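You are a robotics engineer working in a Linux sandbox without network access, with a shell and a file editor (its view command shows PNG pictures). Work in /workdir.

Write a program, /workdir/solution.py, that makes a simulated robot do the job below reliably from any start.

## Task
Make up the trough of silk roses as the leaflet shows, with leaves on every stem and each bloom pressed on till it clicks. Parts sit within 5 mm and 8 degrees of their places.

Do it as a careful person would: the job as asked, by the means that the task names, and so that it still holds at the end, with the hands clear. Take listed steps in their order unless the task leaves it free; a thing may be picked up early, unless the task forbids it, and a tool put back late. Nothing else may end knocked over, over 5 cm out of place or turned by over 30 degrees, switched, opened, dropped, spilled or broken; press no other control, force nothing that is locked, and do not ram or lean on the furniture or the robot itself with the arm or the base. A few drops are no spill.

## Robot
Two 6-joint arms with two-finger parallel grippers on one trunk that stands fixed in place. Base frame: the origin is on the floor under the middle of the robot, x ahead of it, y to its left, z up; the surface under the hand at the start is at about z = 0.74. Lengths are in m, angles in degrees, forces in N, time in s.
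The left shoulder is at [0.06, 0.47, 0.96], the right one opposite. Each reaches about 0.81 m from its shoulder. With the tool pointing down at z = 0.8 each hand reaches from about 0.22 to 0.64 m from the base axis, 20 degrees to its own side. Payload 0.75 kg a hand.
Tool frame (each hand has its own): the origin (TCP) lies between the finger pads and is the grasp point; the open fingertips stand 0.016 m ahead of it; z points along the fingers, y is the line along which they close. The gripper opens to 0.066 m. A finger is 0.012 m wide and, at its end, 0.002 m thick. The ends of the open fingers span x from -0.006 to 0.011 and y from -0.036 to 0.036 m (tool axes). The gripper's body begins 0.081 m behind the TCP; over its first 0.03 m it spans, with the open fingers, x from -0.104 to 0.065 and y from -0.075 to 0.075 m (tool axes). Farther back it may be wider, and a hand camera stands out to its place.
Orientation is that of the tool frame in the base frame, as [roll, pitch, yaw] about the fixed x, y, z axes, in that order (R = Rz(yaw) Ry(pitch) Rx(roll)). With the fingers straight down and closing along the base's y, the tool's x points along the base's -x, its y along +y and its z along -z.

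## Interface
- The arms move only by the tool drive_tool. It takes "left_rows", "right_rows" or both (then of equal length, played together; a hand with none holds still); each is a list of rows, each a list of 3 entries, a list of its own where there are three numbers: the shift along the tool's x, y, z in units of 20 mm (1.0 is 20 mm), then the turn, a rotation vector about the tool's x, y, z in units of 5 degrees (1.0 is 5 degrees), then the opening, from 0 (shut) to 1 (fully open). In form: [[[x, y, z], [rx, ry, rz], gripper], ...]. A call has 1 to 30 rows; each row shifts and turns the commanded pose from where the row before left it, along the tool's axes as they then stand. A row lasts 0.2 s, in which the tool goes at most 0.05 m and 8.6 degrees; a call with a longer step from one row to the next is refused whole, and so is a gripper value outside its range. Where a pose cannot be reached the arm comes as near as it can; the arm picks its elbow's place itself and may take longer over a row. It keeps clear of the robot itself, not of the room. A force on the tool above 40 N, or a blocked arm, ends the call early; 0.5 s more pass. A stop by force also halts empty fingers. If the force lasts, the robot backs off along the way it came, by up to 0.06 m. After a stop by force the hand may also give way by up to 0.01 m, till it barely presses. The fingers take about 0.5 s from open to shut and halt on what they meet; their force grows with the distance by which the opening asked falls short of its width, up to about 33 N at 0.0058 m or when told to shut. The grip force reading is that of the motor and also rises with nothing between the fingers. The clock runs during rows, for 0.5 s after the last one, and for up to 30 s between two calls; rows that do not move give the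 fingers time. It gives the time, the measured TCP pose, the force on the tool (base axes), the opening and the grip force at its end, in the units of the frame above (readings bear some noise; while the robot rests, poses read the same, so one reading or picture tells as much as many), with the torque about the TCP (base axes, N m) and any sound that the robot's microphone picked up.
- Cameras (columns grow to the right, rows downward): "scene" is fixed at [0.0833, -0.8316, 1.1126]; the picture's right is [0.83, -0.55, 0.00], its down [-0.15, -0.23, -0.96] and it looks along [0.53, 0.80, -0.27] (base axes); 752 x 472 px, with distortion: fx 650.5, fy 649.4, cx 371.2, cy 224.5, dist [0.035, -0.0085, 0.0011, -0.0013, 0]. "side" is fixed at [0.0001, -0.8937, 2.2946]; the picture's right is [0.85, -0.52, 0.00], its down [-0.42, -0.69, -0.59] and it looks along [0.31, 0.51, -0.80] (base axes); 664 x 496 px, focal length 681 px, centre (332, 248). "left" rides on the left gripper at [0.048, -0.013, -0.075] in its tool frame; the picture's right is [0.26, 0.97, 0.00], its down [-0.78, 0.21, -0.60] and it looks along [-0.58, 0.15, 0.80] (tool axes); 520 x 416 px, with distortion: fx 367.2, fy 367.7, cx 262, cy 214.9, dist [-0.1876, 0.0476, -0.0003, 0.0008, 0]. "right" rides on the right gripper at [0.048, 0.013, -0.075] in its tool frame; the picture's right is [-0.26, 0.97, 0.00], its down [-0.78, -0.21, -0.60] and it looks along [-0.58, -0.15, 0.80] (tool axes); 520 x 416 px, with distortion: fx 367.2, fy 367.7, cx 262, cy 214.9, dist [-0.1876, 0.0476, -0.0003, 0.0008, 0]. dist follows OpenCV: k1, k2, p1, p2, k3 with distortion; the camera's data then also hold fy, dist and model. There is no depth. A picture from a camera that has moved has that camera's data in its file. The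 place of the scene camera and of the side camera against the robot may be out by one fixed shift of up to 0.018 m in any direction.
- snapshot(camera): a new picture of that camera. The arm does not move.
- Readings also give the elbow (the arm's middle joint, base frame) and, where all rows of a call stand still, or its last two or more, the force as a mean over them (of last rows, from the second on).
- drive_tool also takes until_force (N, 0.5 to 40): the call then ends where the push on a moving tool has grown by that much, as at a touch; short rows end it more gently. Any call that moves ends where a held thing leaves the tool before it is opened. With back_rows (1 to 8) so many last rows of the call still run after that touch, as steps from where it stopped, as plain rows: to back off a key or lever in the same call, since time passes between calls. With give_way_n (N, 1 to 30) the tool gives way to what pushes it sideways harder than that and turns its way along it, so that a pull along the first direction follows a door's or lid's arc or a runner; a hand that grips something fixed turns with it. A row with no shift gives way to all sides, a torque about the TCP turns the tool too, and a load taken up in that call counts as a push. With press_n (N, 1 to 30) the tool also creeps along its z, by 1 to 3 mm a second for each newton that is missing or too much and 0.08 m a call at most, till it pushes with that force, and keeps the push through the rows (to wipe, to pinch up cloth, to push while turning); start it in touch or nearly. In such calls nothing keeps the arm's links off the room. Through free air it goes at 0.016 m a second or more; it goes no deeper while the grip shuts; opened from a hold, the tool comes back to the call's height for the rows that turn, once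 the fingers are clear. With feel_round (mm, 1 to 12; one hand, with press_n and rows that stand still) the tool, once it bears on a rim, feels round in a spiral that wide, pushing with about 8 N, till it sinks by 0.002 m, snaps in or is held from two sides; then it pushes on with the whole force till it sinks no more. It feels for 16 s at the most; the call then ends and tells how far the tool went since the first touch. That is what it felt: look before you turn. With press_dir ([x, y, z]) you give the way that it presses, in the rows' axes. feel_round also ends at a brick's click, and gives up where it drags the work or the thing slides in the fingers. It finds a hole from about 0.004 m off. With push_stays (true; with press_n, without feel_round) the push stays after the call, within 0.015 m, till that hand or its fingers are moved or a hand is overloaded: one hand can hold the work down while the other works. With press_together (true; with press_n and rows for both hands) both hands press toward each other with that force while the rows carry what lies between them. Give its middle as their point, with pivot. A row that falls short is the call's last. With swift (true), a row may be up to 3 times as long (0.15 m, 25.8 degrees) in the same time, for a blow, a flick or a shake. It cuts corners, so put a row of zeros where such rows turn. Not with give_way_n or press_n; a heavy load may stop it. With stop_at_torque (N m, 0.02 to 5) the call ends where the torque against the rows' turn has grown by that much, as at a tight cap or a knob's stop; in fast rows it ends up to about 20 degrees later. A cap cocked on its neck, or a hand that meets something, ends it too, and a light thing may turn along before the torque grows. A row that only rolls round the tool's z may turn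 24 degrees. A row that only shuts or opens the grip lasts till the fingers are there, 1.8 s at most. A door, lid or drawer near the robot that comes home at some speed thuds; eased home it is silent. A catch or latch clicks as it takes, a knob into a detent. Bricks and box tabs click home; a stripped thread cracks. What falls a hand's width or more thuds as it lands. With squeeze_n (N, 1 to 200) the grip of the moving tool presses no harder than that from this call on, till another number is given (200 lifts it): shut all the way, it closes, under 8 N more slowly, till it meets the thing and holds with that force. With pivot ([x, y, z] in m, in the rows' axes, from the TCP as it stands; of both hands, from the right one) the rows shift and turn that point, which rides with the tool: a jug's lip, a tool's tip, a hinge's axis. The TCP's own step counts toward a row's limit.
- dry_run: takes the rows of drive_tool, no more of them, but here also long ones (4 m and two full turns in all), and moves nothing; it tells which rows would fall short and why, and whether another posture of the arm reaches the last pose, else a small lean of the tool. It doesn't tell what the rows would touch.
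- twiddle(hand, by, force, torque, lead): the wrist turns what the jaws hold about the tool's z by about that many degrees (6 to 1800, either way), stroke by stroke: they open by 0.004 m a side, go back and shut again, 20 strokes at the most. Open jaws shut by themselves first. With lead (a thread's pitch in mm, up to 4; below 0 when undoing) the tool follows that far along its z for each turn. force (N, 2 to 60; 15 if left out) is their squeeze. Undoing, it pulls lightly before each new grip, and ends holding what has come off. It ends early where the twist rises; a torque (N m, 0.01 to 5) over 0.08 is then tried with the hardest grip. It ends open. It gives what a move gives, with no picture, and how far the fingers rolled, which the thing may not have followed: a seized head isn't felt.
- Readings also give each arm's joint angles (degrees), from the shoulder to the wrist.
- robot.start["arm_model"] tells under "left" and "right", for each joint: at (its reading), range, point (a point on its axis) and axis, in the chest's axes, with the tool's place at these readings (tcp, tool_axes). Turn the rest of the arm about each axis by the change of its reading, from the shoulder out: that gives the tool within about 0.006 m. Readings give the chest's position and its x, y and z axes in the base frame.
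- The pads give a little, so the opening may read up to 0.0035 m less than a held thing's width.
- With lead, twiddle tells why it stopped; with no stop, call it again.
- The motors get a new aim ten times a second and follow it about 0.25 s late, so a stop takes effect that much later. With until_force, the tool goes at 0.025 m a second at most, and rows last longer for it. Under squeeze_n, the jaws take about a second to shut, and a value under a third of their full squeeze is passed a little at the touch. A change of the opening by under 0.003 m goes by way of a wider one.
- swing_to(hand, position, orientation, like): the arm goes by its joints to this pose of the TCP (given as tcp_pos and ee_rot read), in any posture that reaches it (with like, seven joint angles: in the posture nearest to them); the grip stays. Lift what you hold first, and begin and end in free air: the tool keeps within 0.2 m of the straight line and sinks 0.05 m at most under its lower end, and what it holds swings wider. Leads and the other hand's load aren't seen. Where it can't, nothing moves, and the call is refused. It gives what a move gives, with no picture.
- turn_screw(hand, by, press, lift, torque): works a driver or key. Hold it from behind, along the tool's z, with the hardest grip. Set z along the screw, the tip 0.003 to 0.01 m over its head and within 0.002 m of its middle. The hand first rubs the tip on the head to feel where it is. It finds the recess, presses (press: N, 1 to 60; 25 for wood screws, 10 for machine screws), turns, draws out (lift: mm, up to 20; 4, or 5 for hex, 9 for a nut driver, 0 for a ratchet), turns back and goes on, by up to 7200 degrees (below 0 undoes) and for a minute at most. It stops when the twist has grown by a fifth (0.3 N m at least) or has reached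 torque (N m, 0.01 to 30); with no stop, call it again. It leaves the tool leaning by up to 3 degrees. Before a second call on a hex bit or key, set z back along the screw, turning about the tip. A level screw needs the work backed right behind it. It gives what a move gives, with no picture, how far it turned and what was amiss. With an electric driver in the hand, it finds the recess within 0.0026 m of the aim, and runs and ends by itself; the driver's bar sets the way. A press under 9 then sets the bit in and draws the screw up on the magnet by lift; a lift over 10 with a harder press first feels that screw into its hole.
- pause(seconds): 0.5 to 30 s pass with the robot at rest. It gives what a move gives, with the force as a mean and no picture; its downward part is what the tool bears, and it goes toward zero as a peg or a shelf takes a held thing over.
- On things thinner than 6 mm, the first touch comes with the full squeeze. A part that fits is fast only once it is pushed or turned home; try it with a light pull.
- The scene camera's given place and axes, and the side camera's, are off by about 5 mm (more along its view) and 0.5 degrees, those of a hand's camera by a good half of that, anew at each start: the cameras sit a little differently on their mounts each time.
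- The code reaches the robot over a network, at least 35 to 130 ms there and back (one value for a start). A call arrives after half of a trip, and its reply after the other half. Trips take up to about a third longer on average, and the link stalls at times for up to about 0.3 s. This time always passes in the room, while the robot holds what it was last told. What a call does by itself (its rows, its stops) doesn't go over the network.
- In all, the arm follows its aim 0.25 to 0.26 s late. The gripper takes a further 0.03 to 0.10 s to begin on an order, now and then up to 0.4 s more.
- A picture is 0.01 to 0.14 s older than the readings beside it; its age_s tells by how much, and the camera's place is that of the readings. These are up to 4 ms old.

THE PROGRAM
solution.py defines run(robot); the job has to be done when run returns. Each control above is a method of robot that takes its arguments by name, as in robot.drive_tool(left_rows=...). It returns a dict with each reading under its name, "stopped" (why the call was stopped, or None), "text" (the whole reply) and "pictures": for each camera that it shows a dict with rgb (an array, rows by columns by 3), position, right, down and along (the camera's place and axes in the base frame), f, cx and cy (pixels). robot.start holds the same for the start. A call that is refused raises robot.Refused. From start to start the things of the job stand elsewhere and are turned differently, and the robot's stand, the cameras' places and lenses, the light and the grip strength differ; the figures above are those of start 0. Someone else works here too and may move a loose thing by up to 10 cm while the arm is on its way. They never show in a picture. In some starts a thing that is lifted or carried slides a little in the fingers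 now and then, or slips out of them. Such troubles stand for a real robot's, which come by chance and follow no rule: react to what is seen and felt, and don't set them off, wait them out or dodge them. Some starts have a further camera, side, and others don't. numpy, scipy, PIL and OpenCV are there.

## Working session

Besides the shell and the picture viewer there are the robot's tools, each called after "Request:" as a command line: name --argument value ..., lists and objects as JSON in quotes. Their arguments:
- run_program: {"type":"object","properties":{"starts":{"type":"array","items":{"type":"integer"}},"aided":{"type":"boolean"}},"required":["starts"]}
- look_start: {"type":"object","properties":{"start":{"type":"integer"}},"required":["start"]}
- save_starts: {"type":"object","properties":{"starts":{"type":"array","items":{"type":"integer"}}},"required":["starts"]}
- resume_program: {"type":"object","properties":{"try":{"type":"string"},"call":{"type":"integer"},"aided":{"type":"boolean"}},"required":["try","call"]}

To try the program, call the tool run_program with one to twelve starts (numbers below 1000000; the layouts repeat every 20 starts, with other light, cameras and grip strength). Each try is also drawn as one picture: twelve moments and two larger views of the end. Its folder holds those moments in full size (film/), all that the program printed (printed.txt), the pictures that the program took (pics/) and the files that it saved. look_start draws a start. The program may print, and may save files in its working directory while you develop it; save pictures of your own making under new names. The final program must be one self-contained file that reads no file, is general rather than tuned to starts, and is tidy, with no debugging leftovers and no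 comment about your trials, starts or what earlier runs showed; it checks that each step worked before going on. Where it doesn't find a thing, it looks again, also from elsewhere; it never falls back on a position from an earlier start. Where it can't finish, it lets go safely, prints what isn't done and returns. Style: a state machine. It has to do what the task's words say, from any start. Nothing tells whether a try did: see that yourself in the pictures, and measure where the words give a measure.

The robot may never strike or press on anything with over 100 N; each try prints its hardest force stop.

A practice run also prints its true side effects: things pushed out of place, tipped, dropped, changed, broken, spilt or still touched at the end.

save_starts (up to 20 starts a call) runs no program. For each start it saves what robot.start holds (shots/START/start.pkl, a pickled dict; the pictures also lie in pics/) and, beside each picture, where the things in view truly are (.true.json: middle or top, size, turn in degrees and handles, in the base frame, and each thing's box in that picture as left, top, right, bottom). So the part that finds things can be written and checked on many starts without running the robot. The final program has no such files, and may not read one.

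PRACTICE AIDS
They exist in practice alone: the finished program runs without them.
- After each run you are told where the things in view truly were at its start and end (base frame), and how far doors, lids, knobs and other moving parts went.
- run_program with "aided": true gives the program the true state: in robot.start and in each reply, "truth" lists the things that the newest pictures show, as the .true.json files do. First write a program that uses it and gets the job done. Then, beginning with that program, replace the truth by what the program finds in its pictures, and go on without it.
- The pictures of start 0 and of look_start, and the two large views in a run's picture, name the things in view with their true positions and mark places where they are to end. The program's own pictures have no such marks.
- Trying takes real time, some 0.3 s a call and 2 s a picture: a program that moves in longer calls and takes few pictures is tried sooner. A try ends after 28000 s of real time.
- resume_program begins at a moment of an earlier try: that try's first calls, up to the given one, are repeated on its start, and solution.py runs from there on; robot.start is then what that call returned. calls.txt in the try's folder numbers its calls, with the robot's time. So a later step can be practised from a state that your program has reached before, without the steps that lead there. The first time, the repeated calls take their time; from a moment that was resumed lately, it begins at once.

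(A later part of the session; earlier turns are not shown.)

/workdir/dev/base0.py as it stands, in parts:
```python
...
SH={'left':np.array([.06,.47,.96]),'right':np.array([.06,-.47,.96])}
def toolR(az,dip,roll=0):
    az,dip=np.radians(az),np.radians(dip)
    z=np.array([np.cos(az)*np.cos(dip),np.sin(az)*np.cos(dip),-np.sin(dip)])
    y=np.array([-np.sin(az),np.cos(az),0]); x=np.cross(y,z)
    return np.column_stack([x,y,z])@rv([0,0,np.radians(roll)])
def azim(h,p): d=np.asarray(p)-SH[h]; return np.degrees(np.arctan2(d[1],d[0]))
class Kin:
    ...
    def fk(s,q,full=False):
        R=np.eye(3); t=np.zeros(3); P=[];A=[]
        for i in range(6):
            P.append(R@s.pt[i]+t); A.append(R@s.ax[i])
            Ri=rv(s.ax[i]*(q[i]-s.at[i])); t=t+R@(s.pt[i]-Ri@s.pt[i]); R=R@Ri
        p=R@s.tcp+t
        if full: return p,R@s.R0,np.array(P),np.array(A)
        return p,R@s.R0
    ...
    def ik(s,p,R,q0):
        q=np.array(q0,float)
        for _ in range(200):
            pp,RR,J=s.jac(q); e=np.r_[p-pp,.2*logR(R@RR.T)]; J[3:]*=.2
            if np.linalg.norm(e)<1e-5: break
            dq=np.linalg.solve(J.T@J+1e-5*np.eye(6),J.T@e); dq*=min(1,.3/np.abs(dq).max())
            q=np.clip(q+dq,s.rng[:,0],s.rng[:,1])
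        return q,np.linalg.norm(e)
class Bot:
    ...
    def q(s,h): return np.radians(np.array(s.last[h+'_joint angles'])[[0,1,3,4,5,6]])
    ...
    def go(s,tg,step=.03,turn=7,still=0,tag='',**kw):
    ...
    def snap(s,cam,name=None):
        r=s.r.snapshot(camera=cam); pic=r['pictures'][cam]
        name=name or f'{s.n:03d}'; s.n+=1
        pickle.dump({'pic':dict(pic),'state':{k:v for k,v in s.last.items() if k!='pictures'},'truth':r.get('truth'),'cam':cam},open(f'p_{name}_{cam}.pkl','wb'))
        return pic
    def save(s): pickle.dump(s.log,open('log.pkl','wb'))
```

Request:
run_program --starts '[0]' --aided true

```text
start 0: the program ran to its end; ended at 64 s after 81 calls; force stops 0; side effects: none; picture: runs/002_start0/film.png
truly, at the start (base frame, m): stoneware trough middle [0.58, 0.01, 0.778], turned -90.0 degrees; green stem holder middle [0.46, 0.01, 0.776], turned -90.0 degrees; short stem middle [0.55, 0.343, 0.822], turned -90.0 degrees; leaf whorl middle [0.47, 0.405, 0.758], turned -90.0 degrees; medium stem middle [0.552, 0.416, 0.838], turned -90.0 degrees; leaf whorl middle [0.47, 0.33, 0.758], turned -73.0 degrees; long stem middle [0.618, 0.415, 0.853], turned -90.0 degrees; leaf whorl middle [0.47, 0.255, 0.758], turned -56.0 degrees; long stem middle [0.621, 0.271, 0.852], turned -90.0 degrees; leaf whorl middle [0.44, -0.235, 0.758], turned -39.0 degrees; medium stem middle [0.622, 0.344, 0.838], turned -90.0 degrees; leaf whorl middle [0.44, -0.31, 0.758], turned -22.0 degrees; short stem middle [0.55, 0.271, 0.822], turned -90.0 degrees; leaf whorl middle [0.44, -0.385, 0.758], turned -5.0 degrees; cream rose bloom middle [0.621, -0.235, 0.782], turned -90.0 degrees; red rose bloom middle [0.536, -0.388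, 0.782], turned -40.0 degrees
truly, at the end (base frame, m): stoneware trough middle [0.58, 0.01, 0.778], turned -90.0 degrees; green stem holder middle [0.46, 0.01, 0.776], turned -90.0 degrees; short stem middle [0.55, 0.343, 0.822], turned -90.0 degrees; leaf whorl middle [0.47, 0.405, 0.758], turned -90.0 degrees; medium stem middle [0.552, 0.416, 0.838], turned -90.0 degrees; leaf whorl middle [0.47, 0.33, 0.758], turned -73.0 degrees; long stem middle [0.618, 0.415, 0.853], turned -90.0 degrees; leaf whorl middle [0.47, 0.255, 0.758], turned -56.0 degrees; long stem middle [0.621, 0.271, 0.852], turned -90.0 degrees; leaf whorl middle [0.44, -0.235, 0.758], turned -39.0 degrees; medium stem middle [0.622, 0.344, 0.838], turned -90.0 degrees; leaf whorl middle [0.44, -0.31, 0.758], turned -22.0 degrees; short stem middle [0.55, 0.271, 0.822], turned -90.0 degrees; leaf whorl middle [0.44, -0.385, 0.758], turned -5.0 degrees; cream rose bloom middle [0.621, -0.235, 0.782], turned -90.0 degrees; red rose bloom middle [0.536, -0.388, 0.782], turned -40.0 degrees
34  0.5318 0.005 ] F [-1.4, 0.0, 2.0] w 0.0 q [37.8, 34.0, 0.0, 91.5, -3.5, -5.1, 3.7] stop None
s2 t=59.4 left at [0.5599 0.1005 0.9268] err [-0.1  0.5 -1.2] rot [ 0.3766  0.344  -0.2272] F [2.8, -1.5, 1.4] w 0.007 q [36.6, 29.3, 0.0, 94.0, 7.3, -2.8, -7.2] stop None
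s2 t=59.4 right at [ 0.5596 -0.0805  0.9001] err [-0.4 -0.5  2.1] rot [0.0947 0.4524 0.0053] F [-1.5, -0.4, 2.5] w 0.0 q [37.8, 34.0, 0.0, 91.6, -3.7, -5.3, 3.8] stop None
s2 t=60.2 left at [0.5603 0.1005 0.9272] err [0.3 0.5 0.2] rot [ 0.2582  0.1828 -0.2271] F [1.9, -0.7, 2.8] w 0.007 q [36.6, 29.3, 0.0, 94.0, 6.7, -3.0, -6.7] stop None
s2 t=60.2 right at [ 0.5596 -0.08    0.9005] err [-0.4  0.   3.5] rot [0.1555 0.3729 0.0056] F [-1.3, 0.4, 2.4] w 0.0 q [37.8, 34.0, 0.0, 91.6, -3.7, -5.4, 3.8] stop None
s2 t=61.0 left at [0.5605 0.1004 0.9275] err [0.5 0.4 1.5] rot [ 0.0994  0.0512 -0.2134] F [1.1, -1.1, 3.3] w 0.007 q [36.6, 29.3, 0.0, 94.1, 6.1, -3.2, -6.0] stop None
s2 t=61.0 right at [ 0.5598 -0.0798  0.9009] err [-0.2  0.2  4.9] rot [0.2769 0.214  0.0062] F [1.5, 2.7, 3.1] w 0.0 q [37.8, 34.0, 0.0, 91.6, -3.7, -5.6, 3.9] stop None
s2 t=61.9 left at [0.5603 0.1003 0.9273] err [0.3 0.3 0.3] rot [ 0.0995  0.0511 -0.3134] F [-1.9, 1.7, 1.5] w 0.007 q [36.6, 29.3, 0.0, 94.1, 5.8, -3.2, -5.7] stop None
s2 t=61.9 right at [ 0.5598 -0.08    0.9007] err [-0.2  0.   3.7] rot [ 0.3964  0.3047 -0.034 ] F [2.8, 2.2, 2.3] w 0.0 q [37.8, 34.0, 0.0, 91.6, -3.3, -5.6, 3.6] stop None
s2 t=62.7 left at [0.5603 0.1002 0.9273] err [ 0.3  0.2 -0.7] rot [ 0.0589  0.0808 -0.2   ] F [-1.5, 1.2, 2.0] w 0.007 q [36.6, 29.3, 0.0, 94.1, 6.0, -3.2, -5.8] stop None
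s2 t=62.7 right at [ 0.5597 -0.08    0.9005] err [-0.3  0.   2.5] rot [ 0.3964  0.3047 -0.034 ] F [2.6, 1.3, 2.2] w 0.0 q [37.9, 34.0, 0.0, 91.6, -3.3, -5.6, 3.6] stop None
s2 t=63.5 left at [0.56   0.1002 0.9268] err [ 0.   0.2 -2.2] rot [ 0.2582  0.1828 -0.2271] F [-2.3, 1.3, -0.5] w 0.007 q [36.6, 29.3, 0.0, 94.1, 6.4, -3.1, -6.3] stop None
s2 t=63.5 right at [ 0.5596 -0.08    0.9003] err [-0.4  0.   1.3] rot [ 0.3361  0.3845 -0.0344] F [2.7, 1.5, 0.2] w 0.0 q [37.9, 34.0, 0.0, 91.6, -3.3, -5.6, 3.6] stop None
s2 t=64.3 left at [0.56   0.1003 0.9267] err [ 0.   0.3 -3.3] rot [ 0.2582  0.1828 -0.2271] F [-0.6, 1.1, -0.7] w 0.007 q [36.6, 29.3, 0.0, 94.0, 6.9, -3.0, -6.8] stop None
s2 t=64.3 right at [ 0.5595 -0.0801  0.9001] err [-0.5 -0.1  0.1] rot [ 0.3361  0.3845 -0.0344] F [2.1, 2.0, -1.6] w 0.0 q [37.9, 34.0, 0.0, 91.6, -3.3, -5.6, 3.6] stop None
```

```bash
cd /workdir; ls runs/002_start0 runs/002_start0/pics | head -70; head -c 6000 runs/002_start0/printed.txt; head -20 runs/002_start0/calls.txt | cut -c1-200
```

```text
runs/002_start0:
calls.txt
film
film.png
log.pkl
p_000_left.pkl
p_001_right.pkl
p_002_left.pkl
p_003_right.pkl
p_004_left.pkl
p_005_right.pkl
p_006_scene.pkl
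p_007_left.pkl
p_008_right.pkl
p_009_left.pkl
p_010_right.pkl
p_011_scene.pkl
p_012_side.pkl
pics
printed.txt
solution.py

runs/002_start0/pics:
000_left.json
000_left.png
000_right.json
000_right.png
000_scene.json
000_scene.png
000_side.json
000_side.png
002_left.json
002_left.png
005_left.json
005_left.png
006_right.json
006_right.png
009_left.json
009_left.png
010_right.json
010_right.png
012_left.json
012_left.png
013_right.json
013_right.png
014_scene.json
014_scene.png
016_left.json
016_left.png
017_right.json
017_right.png
019_left.json
019_left.png
020_right.json
020_right.png
021_scene.json
021_scene.png
022_side.json
022_side.png
['Refused', 'start']
0.5020096302032471 dict_keys(['stopped', 'text', 't', 'left_tcp_pos', 'left_ee_rot', 'left_wrist_force', 'left_mean force', 'left_moment', 'left_gripper_width', 'left_grip_force', 'left_joint angles', 'left_elbow', 'right_tcp_pos', 'right_ee_rot', 'right_wrist_force', 'right_mean force', 'right_moment', 'right_gripper_width', 'right_grip_force', 'right_joint angles', 'right_elbow', "left joints allow a turn about the tool's z of", 'chest position', 'chest axes', 'truth', 'pictures']) <class 'dict'> []
t: 0.9
left_tcp_pos: [0.3796, 0.3296, 1.0237]
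left_ee_rot: [179.8, -0.5, 179.9]
left_wrist_force: [-1.2, 0.1, -0.9]
left_mean force: [-1.16, 0.23, -0.69]
left_moment: [0.04, -0.07, 0.0]
left_gripper_width: 0.0661
left_grip_force: 0.0
left_joint angles: [23.7, -1.2, 0.0, 98.4, 0.0, 83.4, 23.6]
left_elbow: [0.1092, 0.4478, 1.2611]
right_tcp_pos: [0.3509, -0.049, 1.0215]
right_ee_rot: [-179.4, -0.4, -179.9]
right_wrist_force: [-0.9, -0.4, 0.1]
right_mean force: [-0.12, -0.47, -0.3]
right_moment: [-0.02, 0.03, 0.0]
right_gripper_width: 0.0661
right_grip_force: 0.1
right_joint angles: [55.3, 34.2, 0.0, 47.0, 0.0, 99.6, 55.2]
right_elbow: [0.1841, -0.2911, 1.1751]
left joints allow a turn about the tool's z of: [190.0, -150.0]
chest position: [0.0, 0.0, 0.96]
chest axes: [[1.0, 0.0, 0.0], [0.0, 1.0, 0.0], [0.0, 0.0, 1.0]]
0.5854713916778564 dict_keys(['stopped', 'text', 'taken', 'truth', 'pictures']) ['left']
taken
{'stopped': None, 'text': 'left hand would fall short: row 1 (row 1: the arm is stretched; short by 0.196 m and 0.0 degrees; no clear posture reaches the last pose from here)', 'left hand would fall short': 'row 1 (row 1: the arm is stretched; short by 0.196 m and 0.0 degrees; no clear posture reaches the last pose from here)', 'truth': [{'name': 'stoneware trough', 'centre': [0.58, 0.01, 0.778], 'size': [0.376, 0.068, 0.058], 'yaw': -90.0, 'tilt': 0, 'foot_top_z': [0.749, 0.807]}, {'name': 'green stem holder', 'centre': [0.46, 0.01, 0.776], 'size': [0.35, 0.04, 0.055], 'yaw': -90.0, 'tilt': 0, 'foot_top_z': [0.749, 0.804]}, {'name': 'short stem', 'centre': [0.55, 0.343, 0.822], 'size': [0.011, 0.011, 0.139], 'yaw': -90.0, 'tilt': 0, 'foot_top_z': [0.753, 0.892]}, {'name': 'leaf whorl', 'centre': [0.47, 0.405, 0.758], 'size': [0.053, 0.053, 0.018], 'yaw': -90.0, 'tilt': 0, 'foot_top_z': [0.749, 0.767]}, {'name':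 'medium stem', 'centre': [0.552, 0.416, 0.838], 'size': [0.011, 0.011, 0.169], 'yaw': -90.0, 'tilt': 1, 'foot_top_z': [0.753, 0.922]}, {'name': 'leaf whorl', 'centre': [0.47, 0.33, 0.758], 'size': [0.053, 0.053, 0.018], 'yaw': -73.0, 'tilt': 0, 'foot_top_z': [0.749, 0.767]}, {'name': 'long stem', 'centre': [0.618, 0.415, 0.853], 'size': [0.011, 0.011, 0.199], 'yaw': -90.0, 'tilt': 1, 'foot_top_z': [0.753, 0.952]}, {'name': 'leaf whorl', 'centre': [0.47, 0.255, 0.758], 'size': [0.053, 0.053, 0.018], 'yaw': -56.0, 'tilt': 0, 'foot_top_z': [0.749, 0.767]}, {'name': 'long stem', 'centre': [0.621, 0.271, 0.852], 'size': [0.011, 0.011, 0.199], 'yaw': -90.0, 'tilt': 0, 'foot_top_z': [0.753, 0.952]}, {'name': 'leaf whorl', 'centre': [0.44, -0.235, 0.758], 'size': [0.053, 0.053, 0.018], 'yaw': -39.0, 'tilt': 0, 'foot_top_z': [0.749, 0.767]}, {'name': 'medium stem', 'centre': [0.622, 0.344, 0.838], 'size': [0.011, 0.011, 0.169], 'yaw': -90.0, 'tilt': 1, 'foot_top_z': [0.753, 0.922]}, {'name': 'leaf whorl', 'centre': [0.44, -0.31, 0.758], 'size': [0.053, 0.053, 0.018], 'yaw': -22.0, 'tilt': 0, 'foot_top_z': [0.749, 0.767]}, {'name': 'short stem', 'centre': [0.55, 0.271, 0.822], 'size': [0.011, 0.011, 0.139], 'yaw': -90.0, 'tilt': 0, 'foot_top_z': [0.753, 0.892]}, {'name': 'leaf whorl', 'centre': [0.44, -0.385, 0.758], 'size': [0.053, 0.053, 0.018], 'yaw': -5.0, 'tilt': 0, 'foot_top_z': [0.749, 0.767]}, {'name': 'cream rose bloom', 'centre': [0.621, -0.235, 0.782], 'size': [0.048, 0.052, 0.041], 'yaw': -90.0, 'tilt': 0, 'foot_top_z': [0.761, 0.802]}, {'name': 'red rose bloom', 'centre': [0.536, -0.388, 0.782], 'size': [0.048, 0.052, 0.041], 'yaw': -40.0, 'tilt': 0, 'foot_top_z': [0.761, 0.802]}], 'pictures': {}}
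a t=3.9 left at [0.4222 0.3297 0.9068] err [ 2.2 -0.3  6.8] rot [-0.3009 -0.4995 -0.2013] F [2.4, -1.8, 5.5] w 0.0661 q [21.2, 11.6, 0.0, 105.2, 0.1, 62.6, 20.9] stop None
a t=3.9 right at [ 0.5007 -0.2979  0.9429] err [ 0.7  2.1 -7.1] rot [0.1962 1.3002 0.1325] F [11.9, 5.1, 1.3] w 0.0661 q [22.6, 19.5, 0.0, 86.4, -3.4, 66.0, 23.7] stop None
b t=5.6 left at [0.4677 0.3302 0.8234] err [-2.3  0.2  3.4] rot [ 0.0007  0.4    -0.2   ] F [-12.4, 3.5, 2.4] w 0.0661 q [18.9, 27.1, 0.0, 98.9, 0.2, 54.3, 18.5] stop None
b t=5.6 right at [ 0.5765 -0.2979  0.9326] err [-3.5  2.1  2.6] rot [1.0367 0.5982 0.1708] F [-13.3, -4.2, -0.1] w 0.0661 q [20.6, 27.4, 0.0, 77.6, -6.9, 56.6, 23.4] stop None
c t=8.2 left at [0.4507 0.3285 0.8953] err [ 0.7 -1.5 -4.7] rot [0.2401 0.8703 0.0298] F [11.6, -4.5, -3.8] w 0.0661 q [19.8, 2.3, 0.0, 134.5, -13.0, -0.8, 12.9] stop None
c t=8.2 right at [ 0.4488 -0.3005  0.8522] err [-1.2 -0.5 -7.8] rot [ 0.1001  1.524  -0.0574] F [11.2, 4.9, -4.1] w 0.0661 q [24.3, 11.6, 0.0, 123.9, -5.9, 16.0, 9.8] stop None
d t=10.7 left at [0.4981 0.2036 0.9308] err [-1.9  3.6  0.8] rot [0.2888 0.0417 0.1118] F [-11.1, 4.7, -0.2] w 0.007 q [30.0, 12.6, 0.0, 111.4, 16.2, 11.8, -19.5] stop None
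d t=10.7 right at [ 0.4966 -0.1227  0.906 ] err [-3.4 -2.7  6. ] rot [ 0.7697 -0.2893 -0.2473] F [-9.6, -7.7, 0.3] w 0.0 q [38.5, 25.8, 0.0, 89.2, -0.1, 34.4, 1.0] stop None
e t=13.2 left at [0.5584 0.1026 0.93  ] err [-1.6  2.6  0. ] rot [ 0.5353  0.4758 -0.0411] F [-12.1, 6.3, 2.8] w 0.007 q [36.6, 28.5, 0.0, 94.4, 12.1, -2.3, -12.0] stop None
e t=13.2 right at [ 0.5574 -0.078   0.9076] err [-2.6  2.   7.6] rot [0.3163 0.2449 0.1928] F [-5.4, -4.8, 3.4] w 0.0 q [38.2, 33.2, 0.0, 91.6, -2.1, -4.8, 2.4] stop None
s0 t=14.6 left at [0.5592 0.1013 0.9297] err [-1.8  1.3 -0.3] rot [ 0.4354  0.425  -0.1273] F [-11.5, 8.1, 1.2] w 0.007 q [36.6, 28.8, 0.0, 94.1, 8.8, -2.3, -81 0.9 s drive_tool
2 1.0 s snapshot
3 1.1 s dry_run
4 3.9 s drive_tool
5 4.0 s snapshot
6 4.2 s snapshot
7 5.6 s drive_tool
8 5.7 s snapshot
9 5.9 s snapshot
10 8.2 s drive_tool
11 8.4 s snapshot
12 8.5 s snapshot
13 8.6 s snapshot
14 10.7 s drive_tool
15 10.9 s snapshot
16 11.0 s snapshot
17 13.2 s drive_tool
18 13.3 s snapshot
19 13.4 s snapshot
20 13.5 s snapshot
```

```bash
cd /workdir; cat > dev/mont.py <<'EOF'
import sys,cv2,numpy as np,os
# usage: mont.py out cols scale files...
out,cols,sc=sys.argv[1],int(sys.argv[2]),float(sys.argv[3])
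ims=[]
for f in sys.argv[4:]:
    im=cv2.imread(f); im=cv2.resize(im,None,fx=sc,fy=sc,interpolation=cv2.INTER_CUBIC if sc>1 else cv2.INTER_AREA)
    cv2.putText(im,os.path.basename(f)[:-4],(4,14),0,.5,(0,255,255),1); ims.append(im)
H=max(i.shape[0] for i in ims);W=max(i.shape[1] for i in ims)
M=np.zeros((H*((len(ims)+cols-1)//cols),W*cols,3),np.uint8)
for k,i in enumerate(ims): M[k//cols*H:k//cols*H+i.shape[0],k%cols*W:k%cols*W+i.shape[1]]=i
cv2.imwrite(out,M)
EOF
P=runs/002_start0/pics; python3 dev/mont.py tmp/a.png 3 1 $P/005_left.png $P/006_right.png $P/009_left.png $P/010_right.png $P/012_left.png $P/013_right.png $P/016_left.png $P/017_right.png $P/019_left.png $P/020_right.png 2>&1; ls $P | grep png | tr '\n' ' '; grep -E '^s[012]' runs/002_start0/printed.txt | grep left | cut -c1-90 | awk '{print}' | sed 's/ \+/ /g' | cut -d' ' -f1,5-14 | head -60
```

```text
000_left.png 000_right.png 000_scene.png 000_side.png 002_left.png 005_left.png 006_right.png 009_left.png 010_right.png 012_left.png 013_right.png 014_scene.png 016_left.png 017_right.png 019_left.png 020_right.png 021_scene.png 022_side.png s0 [0.5592 0.1013 0.9297] err [-1.8 1.3 -0.3] rot [ 0.4354
s0 [0.5593 0.1009 0.9302] err [-2.7 0.9 0.2] rot [ 0.3766
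s0 [0.561 0.1003 0.9303] err [-2. 0.3 0.3] rot [ 0.2584
s0 [0.5618 0.1002 0.9305] err [-2.2 0.2 0.5] rot [ 0.2584
s0 [0.5626 0.1004 0.9304] err [-2.4 0.4 0.4] rot [ 0.2397
s0 [0.5634 0.1006 0.9297] err [-2.6 0.6 -0.3] rot [ 0.2584
s0 [0.5636 0.1005 0.9298] err [-1.4 0.5 -0.2] rot [ 0.1991
s0 [0.5638 0.1006 0.9299] err [-0.2 0.6 -0.1] rot [ 0.1586
s0 [0.5639 0.1009 0.9297] err [ 0.9 0.9 -0.3] rot [
s0 [0.5634 0.1013 0.9283] err [ 1.4 1.3 -1.7] rot [
s0 [0.562 0.1015 0.9271] err [ 1. 1.5 -2.9] rot [
s0 [0.5605 0.1011 0.9255] err [ 0.5 1.1 -4.5] rot [
s0 [0.5594 0.1009 0.9242] err [ 0.4 0.9 -5.8] rot [
s0 [0.559 0.1006 0.924 ] err [ 1. 0.6 -6. ]
s0 [0.5577 0.1003 0.9223] err [ 0.7 0.3 -7.7] rot [
s0 [0.5567 0.101 0.9212] err [ 0.7 1. -8.8] rot [
s0 [0.5563 0.1009 0.9205] err [-0.7 0.9 -9.5] rot [ 0.6719
s0 [0.5564 0.1009 0.9207] err [-1.6 0.9 -9.3] rot [ 0.6302
s0 [0.5563 0.1006 0.9209] err [-2.7 0.6 -9.1] rot [ 0.7141
s0 [0.5562 0.1006 0.9213] err [-3.8 0.6 -8.7] rot [ 0.7556
s1 [0.5566 0.1009 0.9216] err [-3.4 -0.1 -8.4] rot [ 0.6725
s1 [0.557 0.1013 0.9218] err [-3. -0.7 -8.2] rot [ 0.6139
s1 [0.5574 0.1017 0.922 ] err [-2.6 -1.3 -8. ] rot
s1 [0.5583 0.1029 0.922 ] err [-1.7 -1.1 -8. ] rot
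s1 [0.5592 0.1039 0.9219] err [-0.8 -1.1 -8.1] rot [ 0.5128
s1 [0.5594 0.1044 0.9218] err [-0.6 -1.6 -8.2] rot [ 0.5955
s1 [0.5593 0.1044 0.9217] err [-0.7 -0.6 -8.3] rot [ 0.6548
s1 [0.5591 0.1046 0.9218] err [-0.9 0.6 -8.2] rot [ 0.5724
s1 [0.5592 0.1046 0.9219] err [-0.8 1.6 -8.1] rot [ 0.5718
s1 [0.5592 0.1043 0.9221] err [-0.8 2.3 -7.9] rot [ 0.5712
s1 [0.5591 0.1036 0.9223] err [-0.9 2.6 -7.7] rot [ 0.6128
s1 [0.5589 0.1029 0.9229] err [-1.1 2.9 -7.1] rot [ 0.5536
s1 [0.5583 0.1017 0.9234] err [-1.7 2.7 -6.6] rot [ 0.5128
s1 [0.5586 0.1012 0.9242] err [-1.4 3.2 -5.8] rot [ 0.4537
s1 [0.5587 0.101 0.9245] err [-1.3 4. -5.5] rot [ 0.4945
s1 [0.5587 0.0994 0.926 ] err [-1.3 3.4 -4. ] rot
s1 [0.5588 0.0993 0.9262] err [-1.2 2.3 -3.8] rot [ 0.3763
s1 [0.5589 0.0992 0.9264] err [-1.1 1.2 -3.6] rot [ 0.4175
s1 [0.5589 0.0991 0.9264] err [-1.1 0.1 -3.6] rot [ 0.3766
s1 [0.5589 0.0991 0.9264] err [-1.1 -0.9 -3.6] rot [ 0.3769
s2 [0.559 0.0994 0.9263] err [-1. -0.6 -4.7] rot [ 0.4584
s2 [0.5585 0.0994 0.9257] err [-1.5 -0.6 -6.3] rot [ 0.4959
s2 [0.5585 0.0994 0.9257] err [-1.5 -0.6 -7.3] rot [ 0.5552
s2 [0.5582 0.0994 0.925 ] err [-1.8 -0.6 -9. ] rot
s2 [0.5582 0.0994 0.9251] err [-1.8 -0.6 -9.9] rot [ 0.5899
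s2 [0.5583 0.0998 0.9248] err [ -1.7 -0.2 -11.2] rot [
s2 [0.5582 0.1002 0.9247] err [ -1.8 0.2 -10.3] rot [
s2 [0.5584 0.1004 0.9248] err [-1.6 0.4 -9.2] rot [ 0.7917
s2 [0.5584 0.1005 0.9249] err [-1.6 0.5 -8.1] rot [ 0.7917
s2 [0.5586 0.1005 0.9251] err [-1.4 0.5 -6.9] rot [ 0.6907
s2 [0.5593 0.1006 0.9259] err [-0.7 0.6 -5.1] rot [ 0.6133
s2 [0.5597 0.1005 0.9265] err [-0.3 0.5 -3.5] rot [ 0.3947
s2 [0.5597 0.1005 0.9264] err [-0.3 0.5 -2.6] rot [ 0.3947
s2 [0.5599 0.1005 0.9268] err [-0.1 0.5 -1.2] rot [ 0.3766
s2 [0.5603 0.1005 0.9272] err [0.3 0.5 0.2] rot [ 0.2582
s2 [0.5605 0.1004 0.9275] err [0.5 0.4 1.5] rot [ 0.0994
s2 [0.5603 0.1003 0.9273] err [0.3 0.3 0.3] rot [ 0.0995
s2 [0.5603 0.1002 0.9273] err [ 0.3 0.2 -0.7] rot [
s2 [0.56 0.1002 0.9268] err [ 0. 0.2 -2.2] rot [
s2 [0.56 0.1003 0.9267] err [ 0. 0.3 -3.3] rot [
```

View /workdir/tmp/a.png

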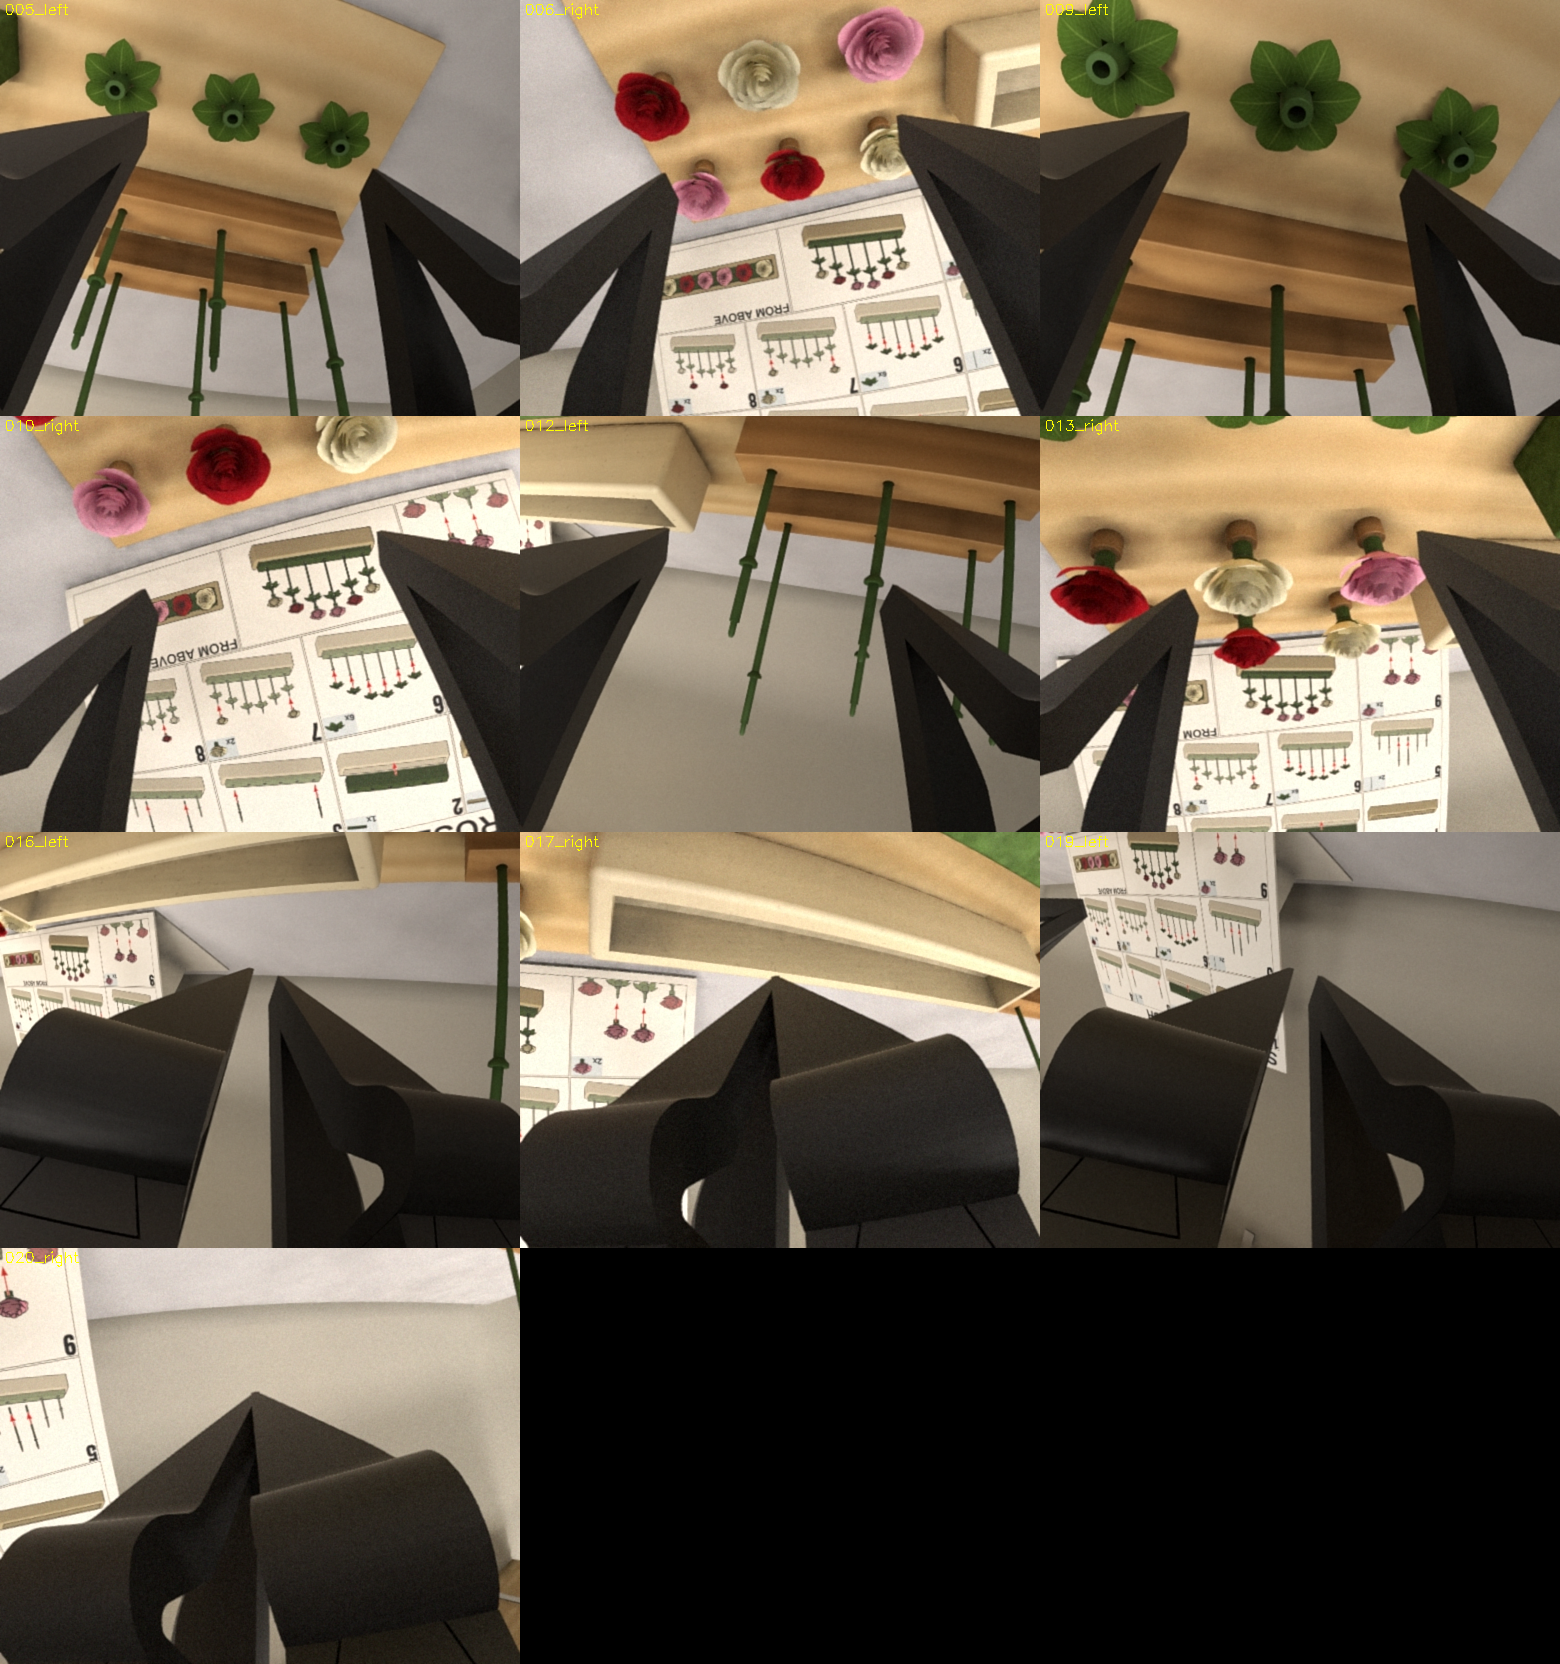

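```bash
cd /workdir; cat > dev/camlib.py <<'EOF'
import numpy as np, cv2, pickle
from scipy.spatial.transform import Rotation as Rot
np.set_printoptions(precision=4, suppress=True, linewidth=160)
class Cam:
    def __init__(s,pic):
        s.rgb=pic['rgb']; s.p=np.array(pic['position'],float)
        u,_,vt=np.linalg.svd(np.column_stack([pic['right'],pic['down'],pic['along']])); s.R=u@vt
        s.K=np.array([[pic['f'],0,pic['cx']],[0,pic.get('fy',pic['f']),pic['cy']],[0,0,1.]]); s.d=np.array(pic.get('dist',np.zeros(5)),float)
    def proj(s,P,p=None,R=None):
        p=s.p if p is None else p; R=s.R if R is None else R
        X=(np.atleast_2d(P)-p)@R
        return cv2.projectPoints(X,np.zeros(3),np.zeros(3),s.K,s.d)[0][:,0]
    def ray(s,uv):
        n=cv2.undistortPointsIter(np.array(uv,float).reshape(-1,1,2),s.K,s.d,None,None,(3,50,1e-9))[:,0] if hasattr(cv2,'undistortPointsIter') else cv2.undistortPoints(np.array(uv,float).reshape(-1,1,2),s.K,s.d)[:,0]
        d=np.c_[n,np.ones(len(n))]@s.R.T; return d/np.linalg.norm(d,axis=1,keepdims=True)
def load(f):
    d=pickle.load(open(f,'rb')); return Cam(d['pic']),d
EOF
python3 - <<'EOF'
import sys; sys.path.insert(0,'dev')
from camlib import *
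import json
print(cv2.__version__)
th=json.load(open('shots/0/pics/000_scene.true.json'))['things']
ims=[]
for f in ['000_left','002_left','004_left','001_right','005_right','008_right']:
    c,d=load(f'runs/002_start0/p_{f}.pkl'); im=c.rgb[:,:,::-1].copy()
    for t in th:
        P=np.array([[*t['centre'][:2],t['foot_top_z'][1]]])
        if 'trough' in t['name'] or 'holder' in t['name']:
            P=np.array([[t['centre'][0]+a*t['size'][1]/2,t['centre'][1]+b*t['size'][0]/2,t['foot_top_z'][1]] for a in(-1,1) for b in(-1,1)])
        for X in P:
            x=(X-c.p)@c.R
            if x[2]>0 and np.hypot(*x[:2])/x[2]<1.3:
                u=c.proj(X)[0]; cv2.drawMarker(im,tuple(map(int,u)),(255,0,255),0,9,1)
    ims.append(im)
cv2.imwrite('tmp/a.png',np.vstack([np.hstack(ims[:3]),np.hstack(ims[3:])]))
EOF
```

```text
4.12.0
```

View /workdir/tmp/a.png

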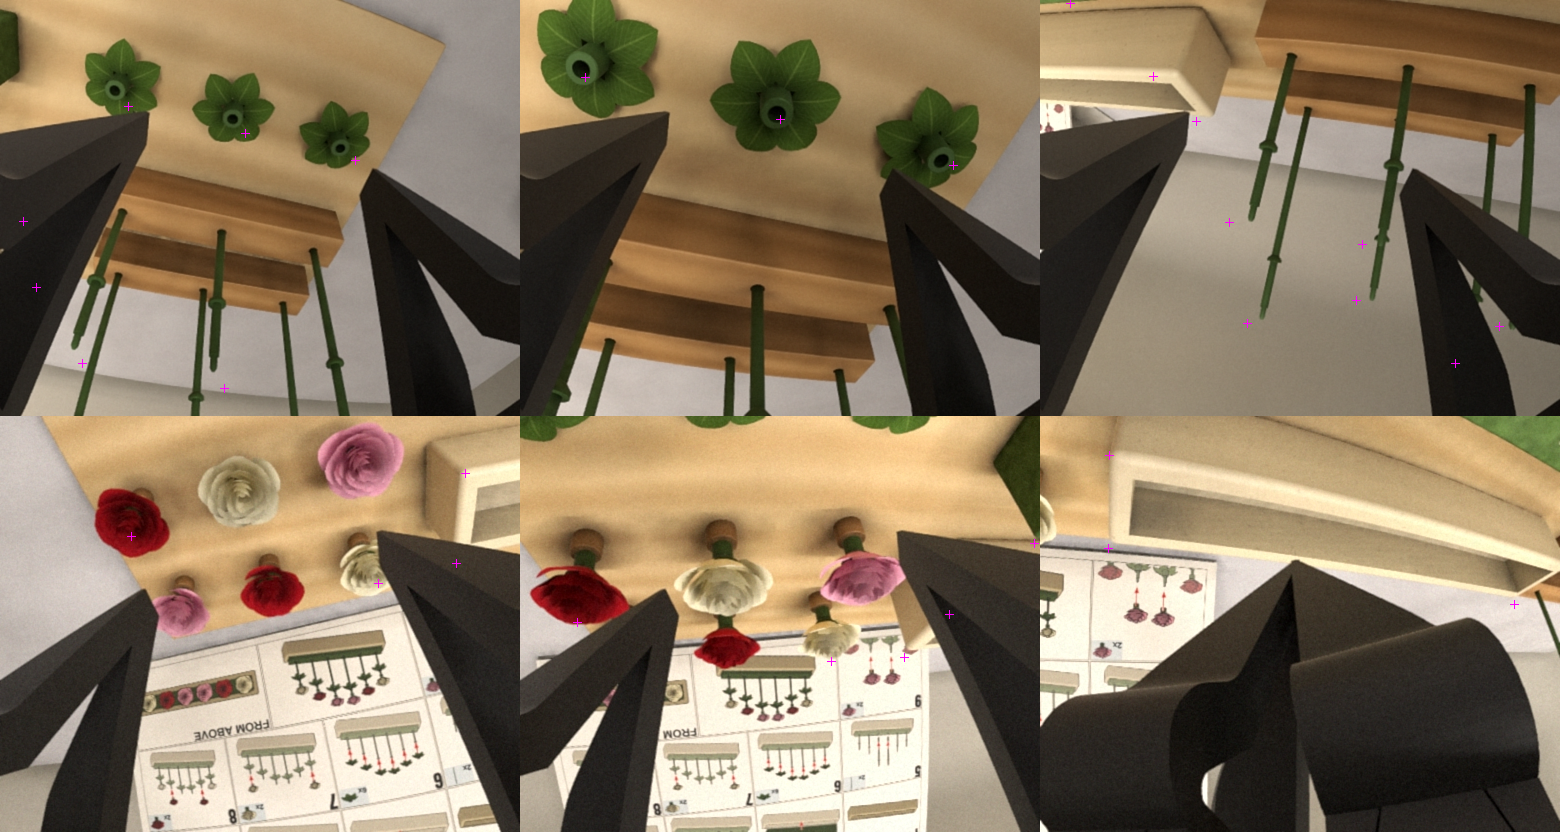

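```bash
cd /workdir; cat > dev/e2.py <<'EOF'
def run(robot):
    b=Bot(robot)
    pl=np.array([.50,.20,.95]); pr=np.array([.52,-.20,.90])
    b.go({'left':(pl,toolR(azim('left',pl),65)),'right':(pr,toolR(azim('right',pr),50))},tag='a')
    q0={h:b.kin[h].ik(*b.cmd[h],b.q(h))[0] for h in SH}
    for j in range(6):
        st=np.radians([.25,.35,.35,.8,.8,.8][j]); a=0
        for k,sg in enumerate([1]*6+[-1]*12+[1]*6):
            a+=sg*st; d=np.zeros(6); d[j]=a
            b.go({h:b.kin[h].fk(q0[h]+d) for h in SH},tag=f'j{j}',still=1)
            for h in SH: b.snap(h,f'{j}_{k:02d}')
    b.save()
    print('x'*3000)
EOF
cat dev/base0.py dev/e2.py > solution.py
```

```text
(no output)
```

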